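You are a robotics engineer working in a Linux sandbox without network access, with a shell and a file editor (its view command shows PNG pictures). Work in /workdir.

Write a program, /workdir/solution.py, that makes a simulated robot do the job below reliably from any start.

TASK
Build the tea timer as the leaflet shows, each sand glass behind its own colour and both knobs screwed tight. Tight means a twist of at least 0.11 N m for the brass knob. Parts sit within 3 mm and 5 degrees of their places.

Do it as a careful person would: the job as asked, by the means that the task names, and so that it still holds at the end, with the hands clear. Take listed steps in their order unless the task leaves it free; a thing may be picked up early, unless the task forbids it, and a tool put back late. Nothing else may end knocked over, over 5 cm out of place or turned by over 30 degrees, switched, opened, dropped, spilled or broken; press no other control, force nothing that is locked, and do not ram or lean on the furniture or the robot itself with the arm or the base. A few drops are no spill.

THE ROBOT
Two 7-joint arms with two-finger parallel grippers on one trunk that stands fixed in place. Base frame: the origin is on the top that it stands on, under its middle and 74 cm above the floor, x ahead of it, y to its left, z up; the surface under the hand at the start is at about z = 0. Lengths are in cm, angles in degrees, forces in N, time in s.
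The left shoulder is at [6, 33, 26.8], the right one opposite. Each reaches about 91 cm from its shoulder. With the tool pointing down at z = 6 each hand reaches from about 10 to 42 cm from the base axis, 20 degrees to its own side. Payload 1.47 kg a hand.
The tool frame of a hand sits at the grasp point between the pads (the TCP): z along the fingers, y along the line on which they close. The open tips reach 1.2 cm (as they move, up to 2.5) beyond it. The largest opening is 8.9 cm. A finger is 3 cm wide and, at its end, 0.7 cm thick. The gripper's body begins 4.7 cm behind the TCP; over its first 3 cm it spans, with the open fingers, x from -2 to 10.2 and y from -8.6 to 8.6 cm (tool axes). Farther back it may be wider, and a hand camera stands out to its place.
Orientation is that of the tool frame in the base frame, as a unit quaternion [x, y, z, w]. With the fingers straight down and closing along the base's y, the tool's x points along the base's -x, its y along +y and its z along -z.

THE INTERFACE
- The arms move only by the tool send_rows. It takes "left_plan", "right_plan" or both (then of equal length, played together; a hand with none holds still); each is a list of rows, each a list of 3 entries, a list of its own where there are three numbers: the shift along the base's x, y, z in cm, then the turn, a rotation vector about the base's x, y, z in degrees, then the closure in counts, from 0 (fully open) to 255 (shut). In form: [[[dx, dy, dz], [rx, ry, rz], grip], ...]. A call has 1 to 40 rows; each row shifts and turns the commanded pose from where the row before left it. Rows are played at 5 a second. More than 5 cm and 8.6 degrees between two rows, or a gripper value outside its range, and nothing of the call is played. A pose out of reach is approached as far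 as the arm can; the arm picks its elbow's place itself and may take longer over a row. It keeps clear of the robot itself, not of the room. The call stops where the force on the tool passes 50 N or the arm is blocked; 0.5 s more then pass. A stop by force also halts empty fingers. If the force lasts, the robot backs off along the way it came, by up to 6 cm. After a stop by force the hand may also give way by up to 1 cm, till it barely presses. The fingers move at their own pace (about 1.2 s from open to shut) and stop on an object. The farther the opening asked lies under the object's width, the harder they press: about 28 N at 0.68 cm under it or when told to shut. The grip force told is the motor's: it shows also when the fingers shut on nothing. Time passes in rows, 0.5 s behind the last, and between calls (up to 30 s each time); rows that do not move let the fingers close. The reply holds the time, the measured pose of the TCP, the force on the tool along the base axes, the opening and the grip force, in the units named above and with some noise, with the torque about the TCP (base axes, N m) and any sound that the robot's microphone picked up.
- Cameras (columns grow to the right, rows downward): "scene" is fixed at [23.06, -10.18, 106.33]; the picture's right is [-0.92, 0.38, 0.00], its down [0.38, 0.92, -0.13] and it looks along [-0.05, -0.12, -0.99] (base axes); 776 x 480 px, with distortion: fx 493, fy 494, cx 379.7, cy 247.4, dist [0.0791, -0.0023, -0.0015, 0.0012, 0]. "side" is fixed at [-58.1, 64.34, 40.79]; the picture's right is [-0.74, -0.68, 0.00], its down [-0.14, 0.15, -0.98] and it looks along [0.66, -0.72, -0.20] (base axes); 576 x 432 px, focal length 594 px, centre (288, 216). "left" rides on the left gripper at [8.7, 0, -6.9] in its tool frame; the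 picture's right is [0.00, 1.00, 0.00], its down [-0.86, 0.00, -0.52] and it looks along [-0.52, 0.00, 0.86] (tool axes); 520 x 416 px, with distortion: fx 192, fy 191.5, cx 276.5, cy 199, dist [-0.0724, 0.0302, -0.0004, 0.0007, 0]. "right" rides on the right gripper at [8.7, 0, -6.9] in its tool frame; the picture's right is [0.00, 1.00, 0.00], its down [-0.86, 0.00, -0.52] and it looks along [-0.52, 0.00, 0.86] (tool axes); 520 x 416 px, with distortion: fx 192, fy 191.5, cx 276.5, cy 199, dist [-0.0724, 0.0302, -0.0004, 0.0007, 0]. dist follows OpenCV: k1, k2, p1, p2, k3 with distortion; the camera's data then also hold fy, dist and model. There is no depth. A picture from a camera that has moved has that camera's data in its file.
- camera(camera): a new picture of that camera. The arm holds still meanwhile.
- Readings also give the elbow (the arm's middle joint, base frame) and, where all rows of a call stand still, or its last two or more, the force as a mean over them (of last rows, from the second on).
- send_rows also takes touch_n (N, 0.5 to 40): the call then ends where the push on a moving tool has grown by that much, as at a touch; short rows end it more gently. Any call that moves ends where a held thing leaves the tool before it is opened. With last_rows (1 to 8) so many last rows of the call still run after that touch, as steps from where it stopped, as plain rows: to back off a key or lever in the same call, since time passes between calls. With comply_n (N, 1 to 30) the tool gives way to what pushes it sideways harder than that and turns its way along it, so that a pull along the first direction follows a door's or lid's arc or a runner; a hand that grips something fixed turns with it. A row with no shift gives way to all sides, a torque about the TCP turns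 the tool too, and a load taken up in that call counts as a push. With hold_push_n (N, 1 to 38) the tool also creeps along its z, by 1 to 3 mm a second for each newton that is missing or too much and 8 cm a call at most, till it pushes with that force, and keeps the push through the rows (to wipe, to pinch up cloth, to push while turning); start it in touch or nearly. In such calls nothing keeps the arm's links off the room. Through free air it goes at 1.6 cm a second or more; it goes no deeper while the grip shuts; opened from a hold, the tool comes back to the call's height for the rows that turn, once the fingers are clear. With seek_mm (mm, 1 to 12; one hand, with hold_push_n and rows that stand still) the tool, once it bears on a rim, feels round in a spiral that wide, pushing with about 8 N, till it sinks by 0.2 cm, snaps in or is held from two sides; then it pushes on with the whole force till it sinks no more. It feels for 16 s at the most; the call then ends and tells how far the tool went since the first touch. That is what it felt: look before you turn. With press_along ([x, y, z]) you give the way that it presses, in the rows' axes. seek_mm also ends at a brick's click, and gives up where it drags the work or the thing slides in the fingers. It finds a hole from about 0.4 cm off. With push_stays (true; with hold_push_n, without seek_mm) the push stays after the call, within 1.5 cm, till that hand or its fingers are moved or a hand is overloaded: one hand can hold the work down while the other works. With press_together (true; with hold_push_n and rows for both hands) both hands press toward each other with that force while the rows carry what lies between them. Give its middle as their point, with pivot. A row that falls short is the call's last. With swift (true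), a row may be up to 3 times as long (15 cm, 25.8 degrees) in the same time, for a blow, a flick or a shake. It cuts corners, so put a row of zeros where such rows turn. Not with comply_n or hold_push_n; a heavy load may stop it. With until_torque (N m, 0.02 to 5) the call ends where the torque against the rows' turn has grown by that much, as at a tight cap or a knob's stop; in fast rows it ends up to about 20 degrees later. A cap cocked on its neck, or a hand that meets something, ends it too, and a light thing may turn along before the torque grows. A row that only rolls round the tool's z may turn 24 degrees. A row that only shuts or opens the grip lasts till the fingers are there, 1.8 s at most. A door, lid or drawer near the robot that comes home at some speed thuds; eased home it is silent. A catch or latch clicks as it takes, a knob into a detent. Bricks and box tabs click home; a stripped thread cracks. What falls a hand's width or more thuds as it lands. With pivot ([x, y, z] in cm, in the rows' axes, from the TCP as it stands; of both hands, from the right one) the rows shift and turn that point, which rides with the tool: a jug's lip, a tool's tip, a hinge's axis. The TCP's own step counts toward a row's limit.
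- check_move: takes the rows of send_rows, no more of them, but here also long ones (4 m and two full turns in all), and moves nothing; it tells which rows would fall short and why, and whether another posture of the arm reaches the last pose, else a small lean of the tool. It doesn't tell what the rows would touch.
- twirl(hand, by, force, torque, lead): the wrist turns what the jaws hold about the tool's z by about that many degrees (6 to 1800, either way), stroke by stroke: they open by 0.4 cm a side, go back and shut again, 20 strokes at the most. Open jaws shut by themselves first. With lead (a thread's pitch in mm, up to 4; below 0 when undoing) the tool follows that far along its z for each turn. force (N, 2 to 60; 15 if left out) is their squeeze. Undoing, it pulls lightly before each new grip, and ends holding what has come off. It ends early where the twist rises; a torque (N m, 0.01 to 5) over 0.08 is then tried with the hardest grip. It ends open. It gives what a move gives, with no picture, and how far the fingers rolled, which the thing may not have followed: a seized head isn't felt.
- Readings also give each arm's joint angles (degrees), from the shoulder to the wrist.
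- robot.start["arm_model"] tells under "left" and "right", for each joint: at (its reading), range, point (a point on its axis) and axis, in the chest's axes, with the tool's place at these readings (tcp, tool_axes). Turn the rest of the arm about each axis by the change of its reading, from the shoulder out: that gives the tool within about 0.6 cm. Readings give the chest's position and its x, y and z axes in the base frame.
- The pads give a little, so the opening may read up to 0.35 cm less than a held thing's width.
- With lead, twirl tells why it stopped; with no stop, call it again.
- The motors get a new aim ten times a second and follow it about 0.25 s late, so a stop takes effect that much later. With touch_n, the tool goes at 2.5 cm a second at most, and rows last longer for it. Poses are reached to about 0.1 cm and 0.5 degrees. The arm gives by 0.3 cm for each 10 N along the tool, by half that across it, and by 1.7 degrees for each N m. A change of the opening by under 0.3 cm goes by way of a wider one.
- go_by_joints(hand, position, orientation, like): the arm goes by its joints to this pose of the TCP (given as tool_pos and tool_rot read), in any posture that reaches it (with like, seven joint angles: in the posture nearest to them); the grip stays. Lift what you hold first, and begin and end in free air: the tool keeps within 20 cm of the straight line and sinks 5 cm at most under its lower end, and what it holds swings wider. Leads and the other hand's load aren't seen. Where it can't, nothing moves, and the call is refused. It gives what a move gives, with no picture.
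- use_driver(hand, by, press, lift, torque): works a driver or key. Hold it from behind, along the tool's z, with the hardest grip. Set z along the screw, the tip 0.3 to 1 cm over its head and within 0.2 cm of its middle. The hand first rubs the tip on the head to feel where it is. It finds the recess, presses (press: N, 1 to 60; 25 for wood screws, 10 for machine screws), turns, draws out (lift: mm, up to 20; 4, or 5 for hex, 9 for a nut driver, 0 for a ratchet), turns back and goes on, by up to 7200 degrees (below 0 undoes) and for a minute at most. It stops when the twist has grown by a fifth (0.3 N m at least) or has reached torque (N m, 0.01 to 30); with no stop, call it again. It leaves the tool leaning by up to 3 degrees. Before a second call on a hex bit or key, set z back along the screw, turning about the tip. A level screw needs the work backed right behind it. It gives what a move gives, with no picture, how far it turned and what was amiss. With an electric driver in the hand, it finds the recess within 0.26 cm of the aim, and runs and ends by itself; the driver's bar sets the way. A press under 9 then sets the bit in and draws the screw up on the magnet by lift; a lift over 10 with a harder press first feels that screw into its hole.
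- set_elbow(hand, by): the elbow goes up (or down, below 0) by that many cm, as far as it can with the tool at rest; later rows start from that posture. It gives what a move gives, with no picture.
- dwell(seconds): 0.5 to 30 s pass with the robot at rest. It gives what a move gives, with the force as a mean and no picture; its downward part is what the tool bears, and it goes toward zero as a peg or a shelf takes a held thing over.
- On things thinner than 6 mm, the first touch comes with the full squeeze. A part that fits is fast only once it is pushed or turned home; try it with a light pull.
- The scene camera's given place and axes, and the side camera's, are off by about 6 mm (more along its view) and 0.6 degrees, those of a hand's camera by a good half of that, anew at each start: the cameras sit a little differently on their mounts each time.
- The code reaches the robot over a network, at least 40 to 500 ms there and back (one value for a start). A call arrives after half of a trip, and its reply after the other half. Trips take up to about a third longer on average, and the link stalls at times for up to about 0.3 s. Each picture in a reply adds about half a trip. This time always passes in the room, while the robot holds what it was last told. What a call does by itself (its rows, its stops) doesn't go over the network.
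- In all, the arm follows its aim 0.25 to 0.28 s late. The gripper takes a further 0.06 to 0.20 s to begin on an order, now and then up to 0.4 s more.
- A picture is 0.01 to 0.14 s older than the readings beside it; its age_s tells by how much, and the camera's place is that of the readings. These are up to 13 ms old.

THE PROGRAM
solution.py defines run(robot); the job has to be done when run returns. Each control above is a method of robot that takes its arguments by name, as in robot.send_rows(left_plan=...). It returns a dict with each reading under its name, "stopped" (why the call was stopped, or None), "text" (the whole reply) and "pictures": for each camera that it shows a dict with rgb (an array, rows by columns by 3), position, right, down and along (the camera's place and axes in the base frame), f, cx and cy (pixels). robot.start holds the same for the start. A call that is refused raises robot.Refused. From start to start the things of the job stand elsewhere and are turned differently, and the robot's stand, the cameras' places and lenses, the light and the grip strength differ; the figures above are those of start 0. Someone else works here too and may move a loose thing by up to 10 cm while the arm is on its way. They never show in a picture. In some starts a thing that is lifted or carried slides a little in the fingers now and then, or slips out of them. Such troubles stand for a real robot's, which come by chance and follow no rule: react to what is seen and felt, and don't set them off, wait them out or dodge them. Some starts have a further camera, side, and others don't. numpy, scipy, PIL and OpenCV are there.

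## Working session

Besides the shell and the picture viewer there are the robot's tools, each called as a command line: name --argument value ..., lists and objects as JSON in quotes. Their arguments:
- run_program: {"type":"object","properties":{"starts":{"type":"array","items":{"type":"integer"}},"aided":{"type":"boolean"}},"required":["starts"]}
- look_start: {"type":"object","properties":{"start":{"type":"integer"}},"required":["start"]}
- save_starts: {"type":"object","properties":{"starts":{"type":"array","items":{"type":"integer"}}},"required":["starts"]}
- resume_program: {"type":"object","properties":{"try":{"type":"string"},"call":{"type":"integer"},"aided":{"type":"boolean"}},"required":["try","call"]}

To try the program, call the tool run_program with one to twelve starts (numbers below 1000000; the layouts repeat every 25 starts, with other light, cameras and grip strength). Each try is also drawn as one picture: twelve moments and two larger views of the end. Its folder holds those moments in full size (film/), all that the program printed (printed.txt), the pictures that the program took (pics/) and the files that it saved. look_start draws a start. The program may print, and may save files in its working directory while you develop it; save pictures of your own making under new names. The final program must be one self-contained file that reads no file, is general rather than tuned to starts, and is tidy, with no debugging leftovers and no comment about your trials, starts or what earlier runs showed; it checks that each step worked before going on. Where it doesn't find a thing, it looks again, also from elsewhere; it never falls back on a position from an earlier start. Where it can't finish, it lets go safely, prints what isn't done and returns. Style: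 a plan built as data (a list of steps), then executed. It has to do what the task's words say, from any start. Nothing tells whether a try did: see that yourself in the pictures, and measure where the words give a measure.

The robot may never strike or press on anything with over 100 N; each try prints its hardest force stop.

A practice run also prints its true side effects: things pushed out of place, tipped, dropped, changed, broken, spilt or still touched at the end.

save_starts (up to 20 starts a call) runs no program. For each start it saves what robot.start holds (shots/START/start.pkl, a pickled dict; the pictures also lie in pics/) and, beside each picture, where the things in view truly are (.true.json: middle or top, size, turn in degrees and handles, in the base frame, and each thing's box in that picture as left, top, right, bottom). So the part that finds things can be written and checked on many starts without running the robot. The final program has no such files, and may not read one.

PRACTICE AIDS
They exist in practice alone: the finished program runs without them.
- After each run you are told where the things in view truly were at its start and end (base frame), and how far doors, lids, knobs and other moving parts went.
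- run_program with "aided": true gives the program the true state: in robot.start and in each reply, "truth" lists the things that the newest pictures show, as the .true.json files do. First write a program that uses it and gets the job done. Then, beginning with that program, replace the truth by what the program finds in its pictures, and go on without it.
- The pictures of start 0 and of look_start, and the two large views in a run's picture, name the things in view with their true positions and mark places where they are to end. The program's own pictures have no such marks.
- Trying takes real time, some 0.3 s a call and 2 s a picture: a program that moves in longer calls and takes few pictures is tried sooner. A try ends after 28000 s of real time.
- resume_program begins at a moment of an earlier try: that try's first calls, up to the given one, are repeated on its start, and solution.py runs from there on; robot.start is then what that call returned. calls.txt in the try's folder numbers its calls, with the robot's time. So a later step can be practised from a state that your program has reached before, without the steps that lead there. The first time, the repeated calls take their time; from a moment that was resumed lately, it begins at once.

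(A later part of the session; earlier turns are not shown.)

View /workdir/pics/m0.png

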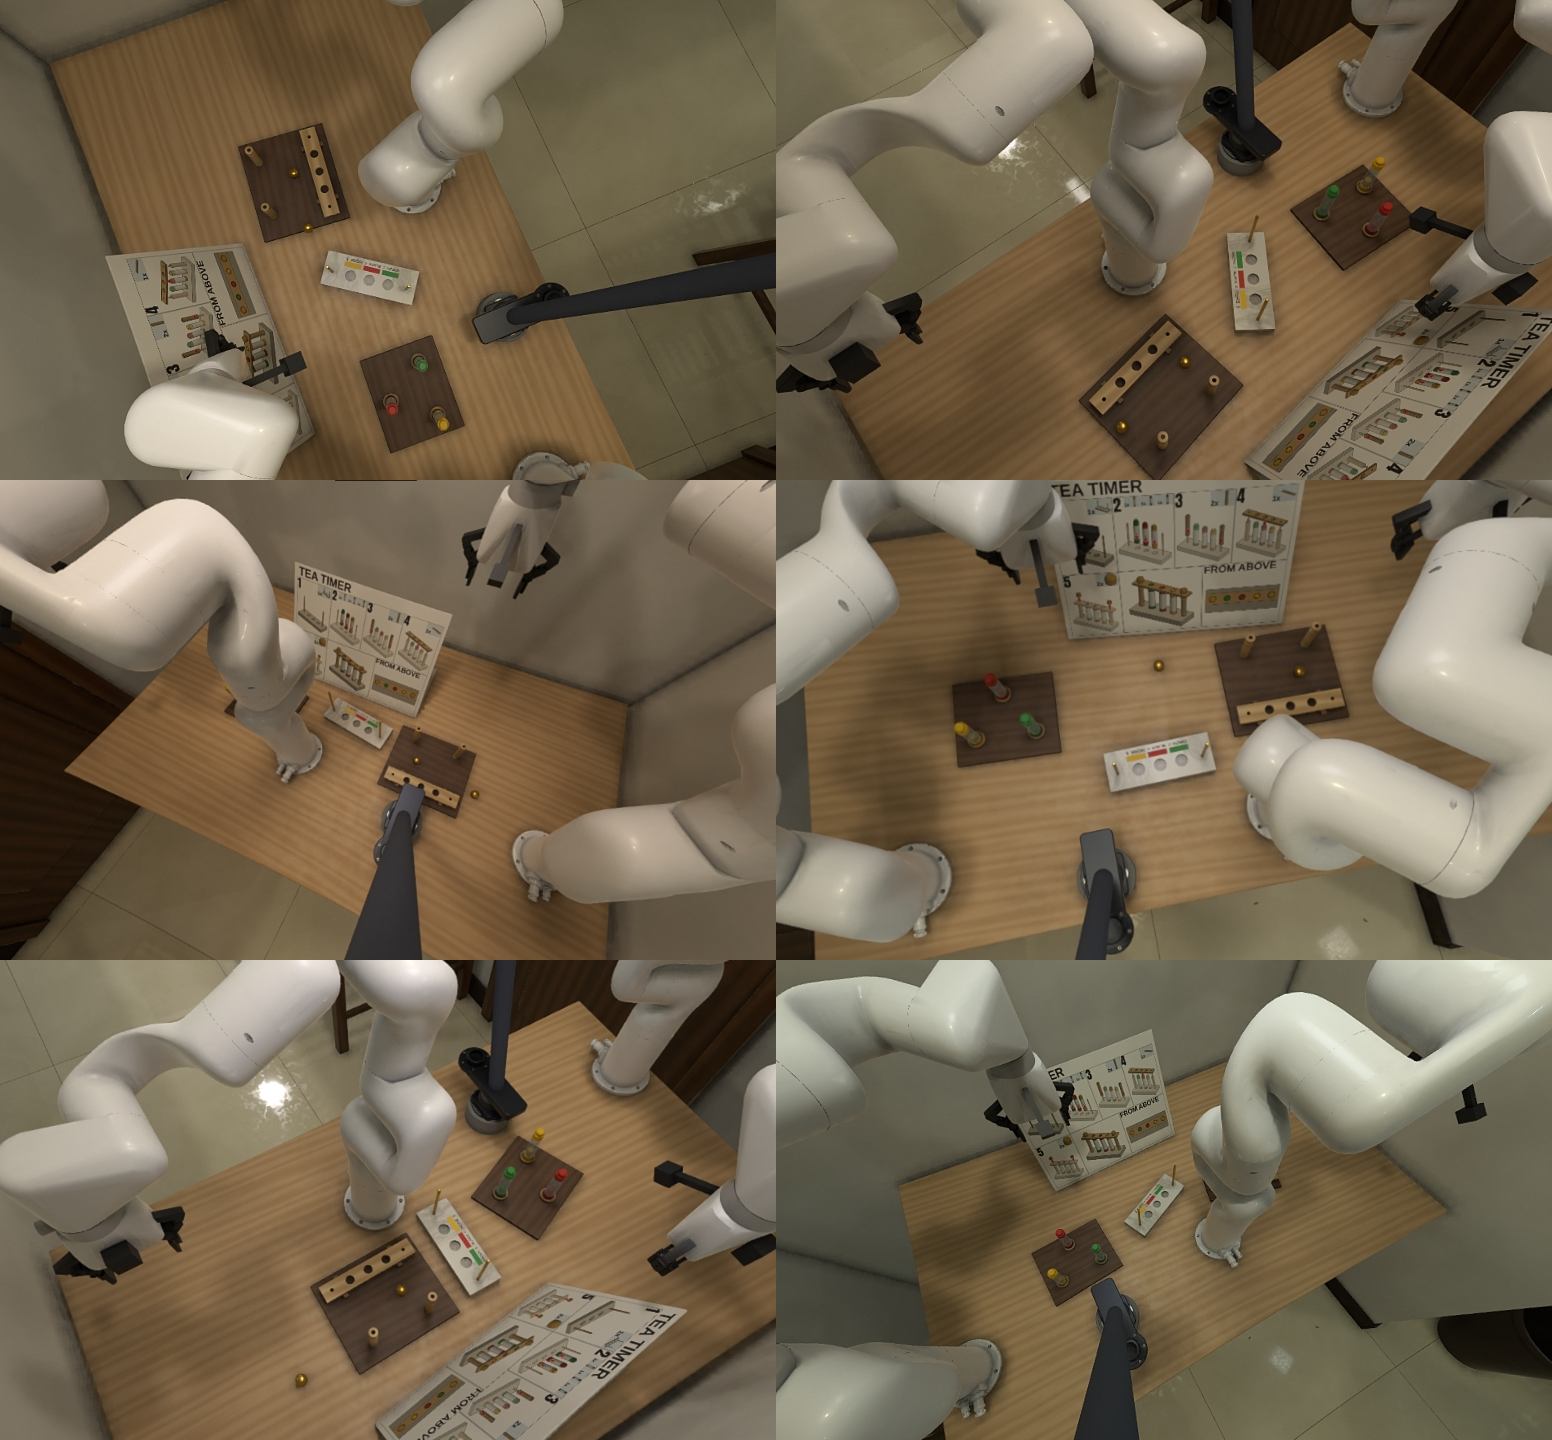

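View /workdir/pics/m1.png

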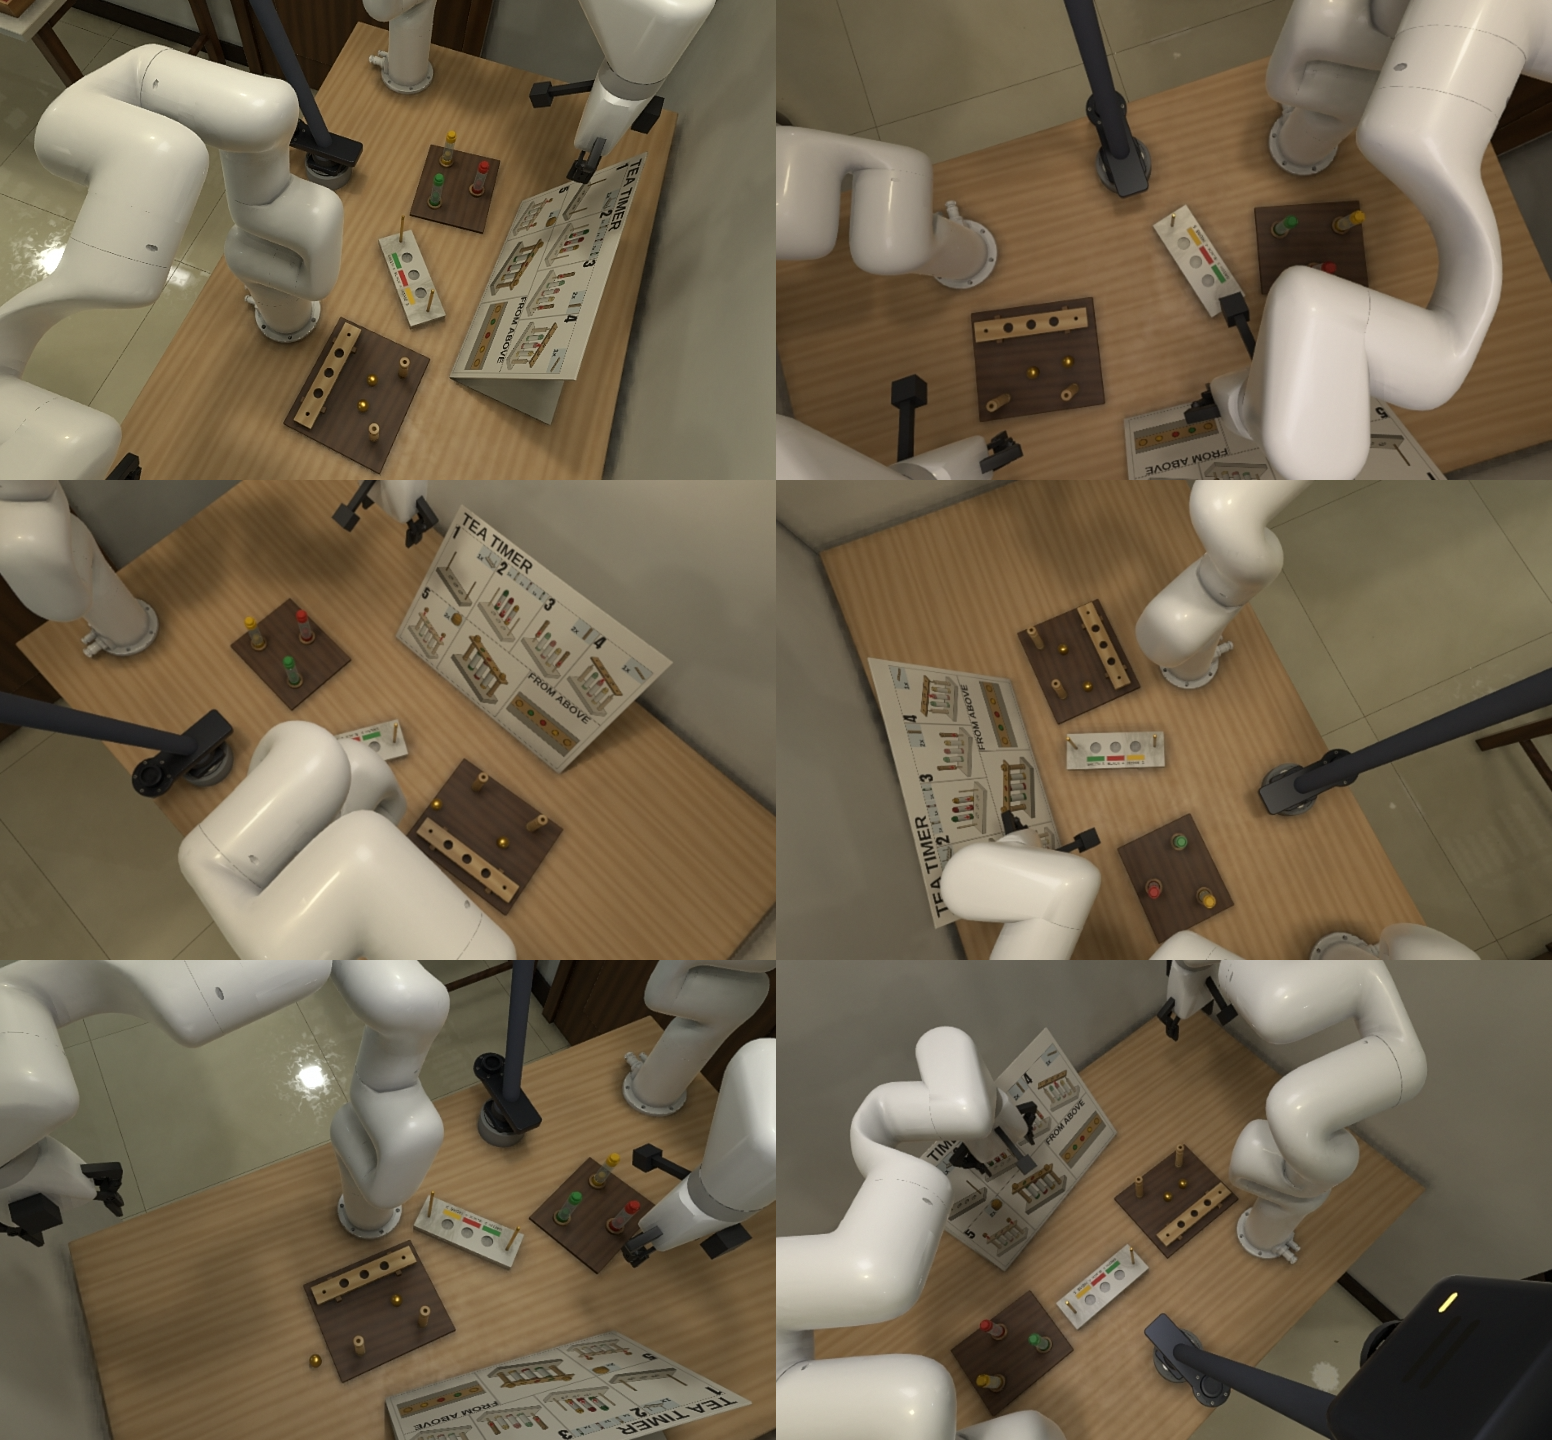

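View /workdir/pics/m2.png

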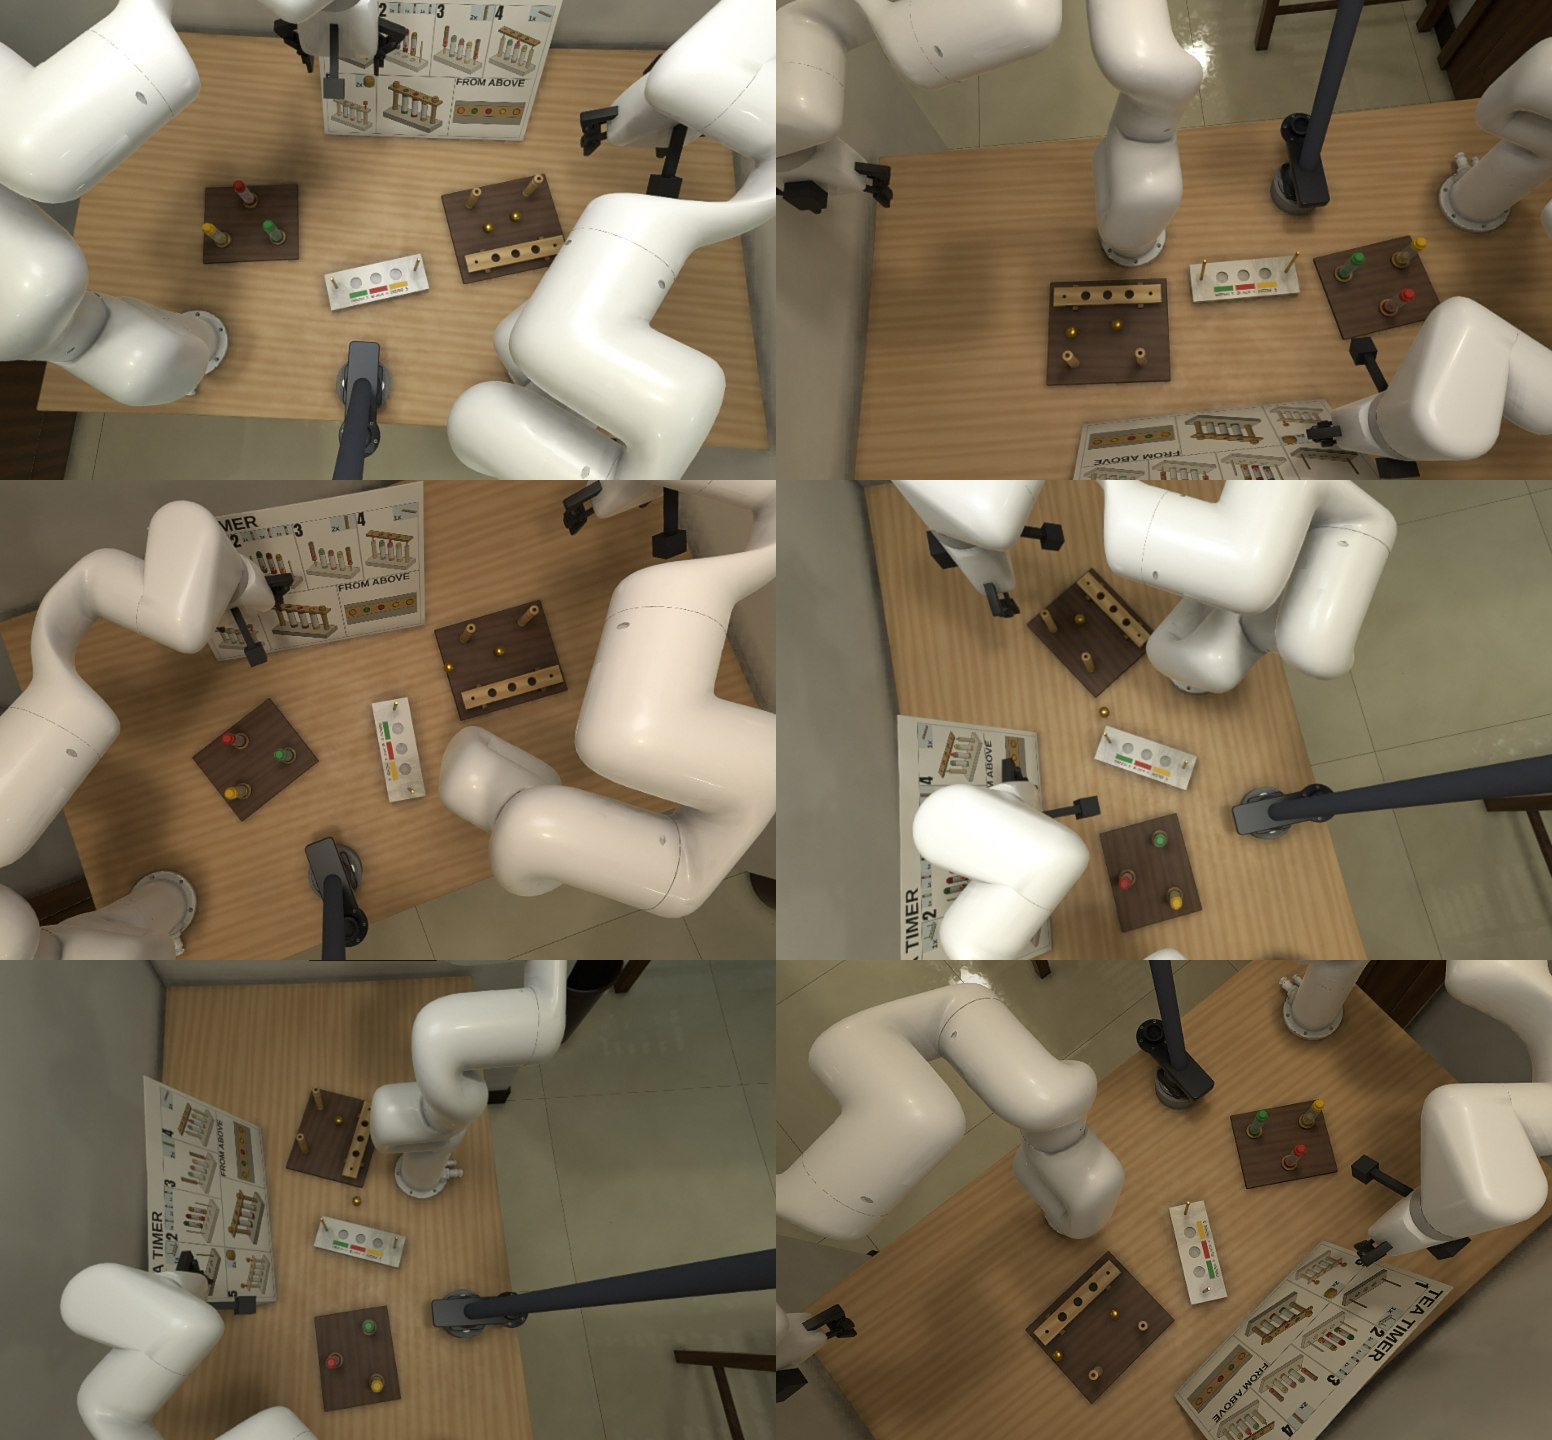

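```bash
mkdir -p /workdir/dev; cd /workdir; cat > dev/lib0.py <<'E'
import numpy as np, pickle, json, math
from scipy.spatial.transform import Rotation as Rot
DOWN=Rot.from_quat([0,1,0,0])
def ori(yaw,pitch=0,roll=0):
    # yaw: direction (deg) of tool x (camera side) in base; pitch about tool y
    return Rot.from_euler('z',yaw-180,degrees=True)*DOWN*Rot.from_euler('y',pitch,degrees=True)*Rot.from_euler('x',roll,degrees=True)
class R:
    def __init__(s,robot):
        s.r=robot; s.last=robot.start; s.grip={'left':0,'right':0}; s.n=0; s.log=[]
    def pos(s,h): return np.array(s.last[h+'_tool_pos'],float)
    def rot(s,h): return Rot.from_quat(s.last[h+'_tool_rot'])
    def send(s,h,rows,**k):
        s.last=s.r.send_rows(**{h+'_plan':rows},**k)
        if s.last['stopped']: print('STOP',s.last['stopped'])
        return s.last
    def go(s,h,p,q=None,step=3.,g=None,**k):
        if g is not None: s.grip[h]=g
        d=np.array(p,float)-s.pos(h)
        w=np.zeros(3) if q is None else (q*s.rot(h).inv()).as_rotvec(degrees=True)
        n=int(max(1,math.ceil(np.linalg.norm(d)/step),math.ceil(np.linalg.norm(w)/8)))
        rows=[[list(map(float,d/n)),list(map(float,w/n)),s.grip[h]]]*n
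        for i in range(0,n,40): s.send(h,rows[i:i+40],**k)
        return s.last
    def pic(s,c,tag=''):
        r=s.r.camera(camera=c)
        d={k:v for k,v in r.items()}
        d['tag']=tag; d['last']={k:v for k,v in s.last.items() if k!='pictures'}
        pickle.dump(d,open(f'p{s.n:03d}.pkl','wb')); s.n+=1
        return r
E
cat dev/lib0.py > solution.py; cat >> solution.py <<'E'
def run(robot):
    r=R(robot)
    print(robot.start['truth'])
    r.go('left',[38,-6,32],ori(180,-30))
    print(r.last['text']); print(list(r.last), list(r.last['pictures']))
    for y in (0,-10,-20,-29):
        r.go('left',[47.5,y,27],ori(180,-33)); a=r.pic('left','leaf')
    print(a['text'], list(a))
    for y in (-27,-14,-1):
        r.go('left',[42,y,16.5],ori(180,-25)); a=r.pic('left','leaf')
    r.go('left',[40,0,25],ori(180,0))
    r.go('left',[28,7,22],ori(180,0)); r.pic('left','glass')
    r.go('left',[27.6,6.8,14],ori(90,0)); r.pic('left','glass')
    print(r.last['text'])
    r.go('left',[27.6,6.8,10],ori(90,0)); r.pic('left','glass')
    r.go('left',[27.6,6.8,20],ori(90,0))
    r.go('left',[22,-17.9,20],ori(54,0)); r.pic('left','base')
    r.go('left',[22,-17.9,15],ori(54,0)); r.pic('left','base')
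    r.go('left',[22,-17.9,11],ori(54,0)); r.pic('left','base')
    print(r.last['text'])
    r.go('left',[22,-17.9,25],ori(54,0))
    r.go('left',[30,25,30],ori(150,0))
    r.go('right',[32,-50,25],ori(180,0))
    r.go('right',[32,-44,14],ori(180,0)); r.pic('right','sb')
    print(r.last['text'])
    r.go('right',[34.6,-50.1,12],ori(180,0)); r.pic('right','sb')
    r.go('right',[34.6,-50.1,14],ori(180,0))
    r.go('right',[28.5,-44.9,14],ori(264,0))
    r.go('right',[28.5,-44.9,8],ori(264,0),g=150); r.pic('right','sb')
    r.go('right',[28.5,-44.9,6],ori(264,0),g=150); r.pic('right','sb')
    print(r.last['text'])
    r.pic('scene'); r.pic('side')
    r.go('right',[28.5,-44.9,20],ori(264,0))
E
```

```text
(no output)
```

run_program --starts '[0]' --aided true

```text
start 0: the program ran to its end; ended at 50 s after 45 calls; force stops 0; side effects: none; picture: runs/003_start0/film.png
truly, at the start (base frame, cm): timer base middle [22.0, -17.9, 6.3], turned -36.0 degrees; green sand glass middle [19.4, 1.7, 6.0], turned 177.0 degrees; red sand glass middle [27.6, 6.8, 6.0], turned 177.0 degrees; yellow sand glass middle [20.0, 12.7, 6.0], turned 177.0 degrees; top bar middle [23.3, -42.8, 2.5], turned -96.0 degrees; spindle middle [35.9, -38.1, 5.2], turned 174.0 degrees; spindle middle [34.6, -50.1, 5.2], turned 174.0 degrees; brass knob middle [30.1, -32.8, 1.9], turned -131.0 degrees; brass knob middle [28.5, -44.9, 1.9], turned 156.0 degrees; tea timer leaflet middle [53.8, -14.2, 13.3], turned -90.0 degrees; sand glass board middle [23.2, 7.0, 0.9], turned -93.0 degrees; spindle board middle [29.3, -43.5, 1.5], turned -96.0 degrees
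truly, at the end (base frame, cm): timer base middle [22.0, -17.9, 6.3], turned -36.0 degrees; green sand glass middle [19.4, 1.7, 6.0], turned 177.0 degrees; red sand glass middle [27.6, 6.8, 6.0], turned 177.0 degrees; yellow sand glass middle [20.0, 12.7, 6.0], turned 177.0 degrees; top bar middle [23.3, -42.8, 2.5], turned -96.0 degrees; spindle middle [35.9, -38.1, 5.2], turned 174.0 degrees; spindle middle [34.6, -50.1, 5.2], turned 174.0 degrees; brass knob middle [30.1, -32.8, 1.9], turned -131.0 degrees; brass knob middle [28.5, -44.9, 1.9], turned 156.0 degrees; spindle board middle [29.3, -43.5, 1.5], turned -96.0 degrees; sand glass board middle [23.2, 7.0, 0.9], turned -93.0 degrees; tea timer leaflet middle [53.8, -14.2, 13.3], turned -90.0 degrees
.0001, 1.0, 0.0], [0.0, 0.0, 1.0]]
time_s: 29.9
left_tool_pos: [23.84, -8.53, 19.63]
left_tool_rot: [0.83, 0.558, 0.001, 0.005]
left_contact_force: [0.3, -0.2, -0.2]
left_moment: [-0.02, -0.02, -0.01]
left_finger_gap: 8.89
left_grip_force: 0.0
left_joint angles: [175.6, -83.3, -67.1, 117.7, -73.5, 106.5, -175.2]
left_elbow: [35.26, 30.3, 32.1]
left hand out of reach, approached as far as the arm can: row 1 (row 1: joint 1, 7 at its end (1 is at the shoulder); short by 2.3 cm and 3.0 degrees)
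right_tool_pos: [18.63, -70.99, 33.04]
right_tool_rot: [0.0, 1.0, 0.0, 0.0]
right_contact_force: [-0.1, -0.2, -0.2]
right_moment: [-0.01, -0.02, 0.0]
right_finger_gap: 8.87
right_grip_force: 0.1
right_joint angles: [-69.3, -15.3, -2.0, 116.0, -0.5, 79.3, 108.9]
right_elbow: [5.13, -30.66, 56.6]
left joints allow a turn about the tool's z of: [0.0, -360.0]
chest position: [0.01, -0.0, 26.8]
chest axes: [[1.0, 0.0, 0.0], [0.0, 1.0, 0.0], [0.0, 0.0, 1.0]]
time_s: 38.5
left_tool_pos: [29.98, 25.11, 29.84]
left_tool_rot: [0.26, 0.966, -0.002, 0.001]
left_contact_force: [0.7, 0.3, -0.3]
left_moment: [0.05, 0.01, 0.0]
left_finger_gap: 8.89
left_grip_force: 0.1
left_joint angles: [116.7, -90.1, -37.2, 135.6, -46.8, 123.8, -124.2]
left_elbow: [22.03, 57.92, 31.01]
right_tool_pos: [31.94, -43.92, 14.05]
right_tool_rot: [0.0, 1.0, 0.0, -0.001]
right_contact_force: [-0.7, -0.1, 0.4]
right_moment: [-0.01, -0.01, 0.02]
right_finger_gap: 8.87
right_grip_force: 0.1
right_joint angles: [-49.1, -34.8, 27.3, 160.3, 19.0, 53.0, 142.1]
right_elbow: [-0.84, -21.58, 53.73]
right joints allow a turn about the tool's z of: [70.0, -360.0]
chest position: [0.01, -0.0, 26.8]
chest axes: [[1.0, 0.0, 0.0], [0.0, 1.0, 0.0], [0.0, 0.0, 1.0]]
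time_s: 47.2
left_tool_pos: [29.97, 25.11, 29.84]
left_tool_rot: [0.26, 0.966, -0.002, 0.001]
left_contact_force: [-0.2, 0.1, -0.6]
left_moment: [0.02, 0.0, 0.02]
left_finger_gap: 8.89
left_grip_force: 0.0
left_joint angles: [116.7, -90.1, -37.2, 135.6, -46.8, 123.8, -124.2]
left_elbow: [22.03, 57.92, 31.01]
right_tool_pos: [28.49, -44.95, 6.01]
right_tool_rot: [-0.668, 0.744, 0.003, 0.003]
right_contact_force: [0.8, 0.6, 0.2]
right_moment: [0.0, 0.01, -0.01]
right_finger_gap: 3.65
right_grip_force: 0.1
right_joint angles: [-36.4, -23.1, 10.4, 171.2, 8.4, 32.1, 62.2]
right_elbow: [1.47, -28.17, 55.63]
right joints allow a turn about the tool's z of: [140.0, -290.0]
chest position: [0.01, -0.0, 26.8]
chest axes: [[1.0, 0.0, 0.0], [0.0, 1.0, 0.0], [0.0, 0.0, 1.0]]
```

```bash
cd /workdir/runs/003_start0; ls . pics film; cat calls.txt | cut -c1-200| head -50; head -c 6000 printed.txt | tail -c 3800; python3 - <<'E'
import pickle,glob,cv2,numpy as np
P=[pickle.load(open(f,'rb')) for f in sorted(glob.glob('p*.pkl'))]
ims=[list(p['pictures'].values())[0]['rgb'][:,:,::-1] for p in P]
print([i.shape for i in ims])
cv2.imwrite('/workdir/pics/a.png',np.vstack([np.hstack([i[::-1,::-1] for i in ims[0:4:1][:3]]),np.hstack([i[::-1,::-1] for i in ims[4:7][::-1]])]))
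E
```

```text
.:
calls.txt
film
film.png
p000.pkl
p001.pkl
p002.pkl
p003.pkl
p004.pkl
p005.pkl
p006.pkl
p007.pkl
p008.pkl
p009.pkl
p010.pkl
p011.pkl
p012.pkl
p013.pkl
p014.pkl
p015.pkl
p016.pkl
p017.pkl
p018.pkl
pics
printed.txt
solution.py

film:
00_0s.png
01_5s.png
02_11s.png
03_17s.png
04_22s.png
05_27s.png
06_27s.png
07_34s.png
08_40s.png
09_46s.png
10_48s.png
11_50s.png

pics:
000_left.json
000_left.png
000_right.json
000_right.png
000_scene.json
000_scene.png
000_side.json
000_side.png
003_left.json
003_left.png
006_left.json
006_left.png
008_left.json
008_left.png
010_left.json
010_left.png
013_left.json
013_left.png
015_left.json
015_left.png
017_left.json
017_left.png
021_left.json
021_left.png
024_left.json
024_left.png
026_left.json
026_left.png
030_left.json
030_left.png
032_left.json
032_left.png
034_left.json
034_left.png
040_right.json
040_right.png
043_right.json
043_right.png
048_right.json
048_right.png
050_right.json
050_right.png
051_scene.json
051_scene.png
052_side.json
052_side.png
1 1.5 s send_rows
2 3.2 s send_rows
3 3.4 s camera
4 5.0 s send_rows
5 5.2 s camera
6 6.9 s send_rows
7 7.1 s camera
8 8.8 s send_rows
9 9.0 s camera
10 10.7 s send_rows
11 10.9 s camera
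12 12.9 s send_rows
13 13.2 s camera
14 15.1 s send_rows
15 15.3 s camera
16 16.9 s send_rows
17 18.7 s send_rows
18 18.9 s camera
19 22.1 s send_rows
20 22.3 s camera
21 23.6 s send_rows
22 23.8 s camera
23 25.4 s send_rows
24 27.3 s send_rows
25 27.6 s camera
26 28.6 s send_rows
27 28.8 s camera
28 29.9 s send_rows
29 30.1 s camera
30 31.2 s send_rows
31 34.3 s send_rows
32 36.8 s send_rows
33 38.5 s send_rows
34 38.8 s camera
35 40.2 s send_rows
36 40.4 s camera
37 41.4 s send_rows
38 44.4 s send_rows
39 46.0 s send_rows
40 46.2 s camera
41 47.2 s send_rows
42 47.5 s camera
43 47.8 s camera
44 48.1 s camera
45 50.1 s send_rows
joints allow a turn about the tool's z of: [70.0, -280.0]
chest position: [0.01, -0.0, 26.8]
chest axes: [[1.0, 0.0, 0.0], [0.0, 1.0, 0.0], [0.0, 0.0, 1.0]]
['stopped', 'text', 'time_s', 'left_tool_pos', 'left_tool_rot', 'left_contact_force', 'left_moment', 'left_finger_gap', 'left_grip_force', 'left_joint angles', 'left_elbow', 'right_tool_pos', 'right_tool_rot', 'right_contact_force', 'right_moment', 'right_finger_gap', 'right_grip_force', 'right_joint angles', 'right_elbow', "left joints allow a turn about the tool's z of", 'chest position', 'chest axes', 'truth', 'pictures'] []
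taken ['stopped', 'text', 'taken', 'truth', 'pictures']
time_s: 22.1
left_tool_pos: [27.64, 6.36, 13.94]
left_tool_rot: [0.707, 0.707, -0.001, -0.001]
left_contact_force: [0.5, -1.3, -0.6]
left_moment: [0.04, -0.01, -0.02]
left_finger_gap: 8.89
left_grip_force: 0.1
left_joint angles: [128.7, -57.6, -70.4, 145.2, -55.7, 73.8, -175.3]
left_elbow: [24.75, 48.35, 44.07]
right_tool_pos: [18.63, -70.99, 33.02]
right_tool_rot: [0.0, 1.0, 0.0, 0.0]
right_contact_force: [0.5, -0.3, -0.3]
right_moment: [0.05, 0.03, 0.01]
right_finger_gap: 8.87
right_grip_force: 0.2
right_joint angles: [-69.3, -15.2, -2.0, 116.0, -0.6, 79.3, 108.9]
right_elbow: [5.13, -30.66, 56.6]
left joints allow a turn about the tool's z of: [0.0, -360.0]
chest position: [0.01, -0.0, 26.8]
chest axes: [[1.0, -0.0001, 0.0], [0.0001, 1.0, 0.0], [0.0, 0.0, 1.0]]
time_s: 29.9
left_tool_pos: [23.84, -8.53, 19.63]
left_tool_rot: [0.83, 0.558, 0.001, 0.005]
left_contact_force: [0.3, -0.2, -0.2]
left_moment: [-0.02, -0.02, -0.01]
left_finger_gap: 8.89
left_grip_force: 0.0
left_joint angles: [175.6, -83.3, -67.1, 117.7, -73.5, 106.5, -175.2]
left_elbow: [35.26, 30.3, 32.1]
left hand out of reach, approached as far as the arm can: row 1 (row 1: joint 1, 7 at its end (1 is at the shoulder); short by 2.3 cm and 3.0 degrees)
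right_tool_pos: [18.63, -70.99, 33.04]
right_tool_rot: [0.0, 1.0, 0.0, 0.0]
right_contact_force: [-0.1, -0.2, -0.2]
right_moment: [-0.01, -0.02, 0.0]
right_finger_gap: 8.87
right_grip_force: 0.1
right_joint angles: [-69.3, -15.3, -2.0, 116.0, -0.5, 79.3, 108.9]
right_elbow: [5.13, -30.66, 56.6]
left joints allow a turn about the tool's z of: [0.0, -360.0]
chest position: [0.01, -0.0, 26.8]
chest axes: [[1.0, 0.0, 0.0], [0.0, 1.0, 0.0], [0.0, 0.0, 1.0]]
time_s: 38.5
left_tool_pos: [29.98, 25.11, 29.84]
left_tool_rot: [0.26, 0.966, -0.002, 0.001]
left_contact_force: [0.7, 0.3, -0.3]
left_moment: [0.05, 0.01, 0.0]
left_finger_gap: 8.89
left_grip_force: 0.1
left_joint angles: [116.7, -90.1, -37.2, 135.6, -46.8, 123.8, -124.2]
left_elbow: [22.03, 57.92, 31.01]
right_tool_pos: [31.94, -43.92, 14.05]
right_tool_rot: [0.0, 1.0, 0.0, -0.001]
right_contact_force: [-0.7, -0.1, 0.4]
right_moment: [-0.01, -0.01, 0.02]
right_finger_gap: 8.87
right_grip_force: 0.1
right_joint angles: [-49.1, -34.8, 27.3, 160.3, 19.0, 53.0, 142.1]
right_elbow: [-0.84, -21.58, 53.73]
right joints allow a turn about the tool's z of: [70.0, -360.0]
chest position: [0.01, -0.0, 26.8]
chest axes: [[1.0, 0.0, 0.0], [0.0, 1.0, 0.0], [0.0, 0.0, 1.0]]
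time_s: 47.2
left_tool_pos: [29.97, 25.11, 29.84]
left_tool_rot: [0.26, 0.966, -0.002, 0.001]
left_contact_force: [-0.2, 0.1, -0.6]
left_moment: [0.02, 0.0, 0.02]
left_finger_gap: 8.89
left_grip_force: 0.0
left_joint angles: [116.7, -90.1, -37.2, 135.6, -46.8, 123.8, -124.2]
left_elbow: [22.03, 57.92, 31.01]
right_tool_pos: [28.49, -44.95, 6.01]
right_tool_rot: [-0.668, 0.744, 0.003, 0.003]
right_contact_force: [0.8, 0.6, 0.2]
right_moment: [0.0, 0.01, -0.01]
right_finger_gap: 3.65
right_grip_force: 0.1
right_joint angles: [-36.4, -23.1, 10.4, 171.2, 8.4, 32.1, 62.2]
right_elbow: [1.47, -28.17, 55.63]
right joints allow a turn about the tool's z of: [140.0, -290.0]
chest position[(416, 520, 3), (416, 520, 3), (416, 520, 3), (416, 520, 3), (416, 520, 3), (416, 520, 3), (416, 520, 3), (416, 520, 3), (416, 520, 3), (416, 520, 3), (416, 520, 3), (416, 520, 3), (416, 520, 3), (416, 520, 3), (416, 520, 3), (416, 520, 3), (416, 520, 3), (480, 776, 3), (432, 576, 3)]
```

View /workdir/pics/a.png

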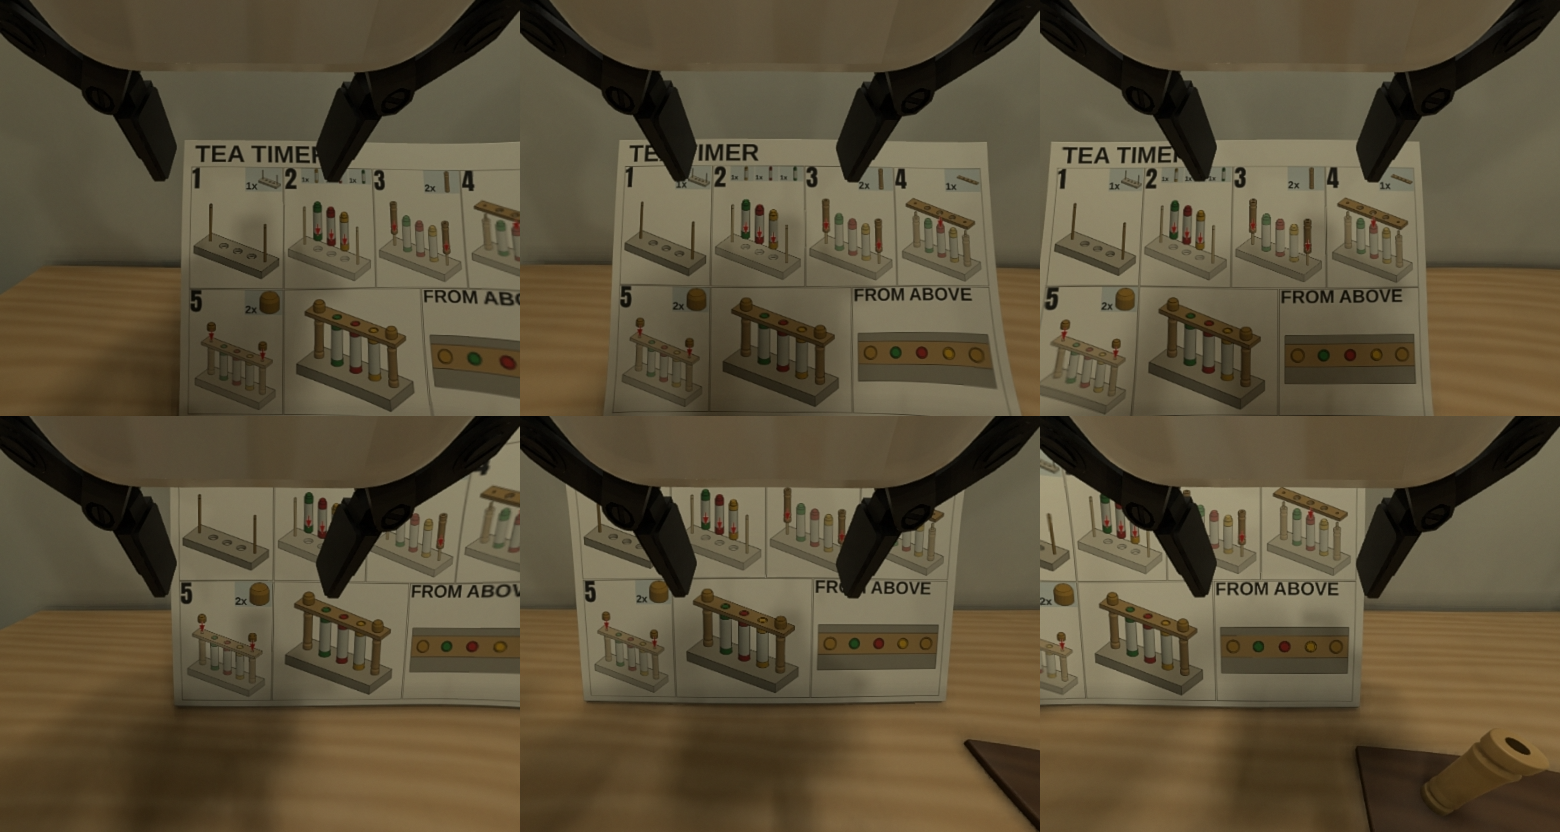

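```bash
cd /workdir/runs/003_start0; head -c 700 printed.txt; python3 - <<'E'
import pickle,glob,cv2,numpy as np
P=[pickle.load(open(f,'rb')) for f in sorted(glob.glob('p*.pkl'))]
ims=[list(p['pictures'].values())[0]['rgb'][:,:,::-1] for p in P]
cv2.imwrite('/workdir/pics/a.png',np.vstack([np.hstack(ims[7:10]),np.hstack([ims[11],ims[13],ims[14]]),np.hstack([ims[15],ims[16],cv2.resize(ims[18],(520,416))])]))
E
```

```text
[{'name': 'timer base', 'centre': [22.0, -17.9, 6.3], 'size': [19.6, 7.2, 12.6], 'yaw': -36.0, 'tilt': 0, 'foot_top_z': [0.0, 12.6]}, {'name': 'green sand glass', 'centre': [19.4, 1.7, 6.0], 'size': [2.1, 2.1, 10.2], 'yaw': 177.0, 'tilt': 0, 'foot_top_z': [0.9, 11.2]}, {'name': 'red sand glass', 'centre': [27.6, 6.8, 6.0], 'size': [2.1, 2.1, 10.2], 'yaw': 177.0, 'tilt': 0, 'foot_top_z': [0.9, 11.2]}, {'name': 'yellow sand glass', 'centre': [20.0, 12.7, 6.0], 'size': [2.1, 2.1, 10.2], 'yaw': 177.0, 'tilt': 0, 'foot_top_z': [0.9, 11.2]}, {'name': 'top bar', 'centre': [23.3, -42.8, 2.5], 'size': [19.6, 3.4, 0.8], 'yaw': -96.0, 'tilt': 0, 'foot_top_z': [2.1, 2.9]}, {'name': 'spindle', 'centre': 
```

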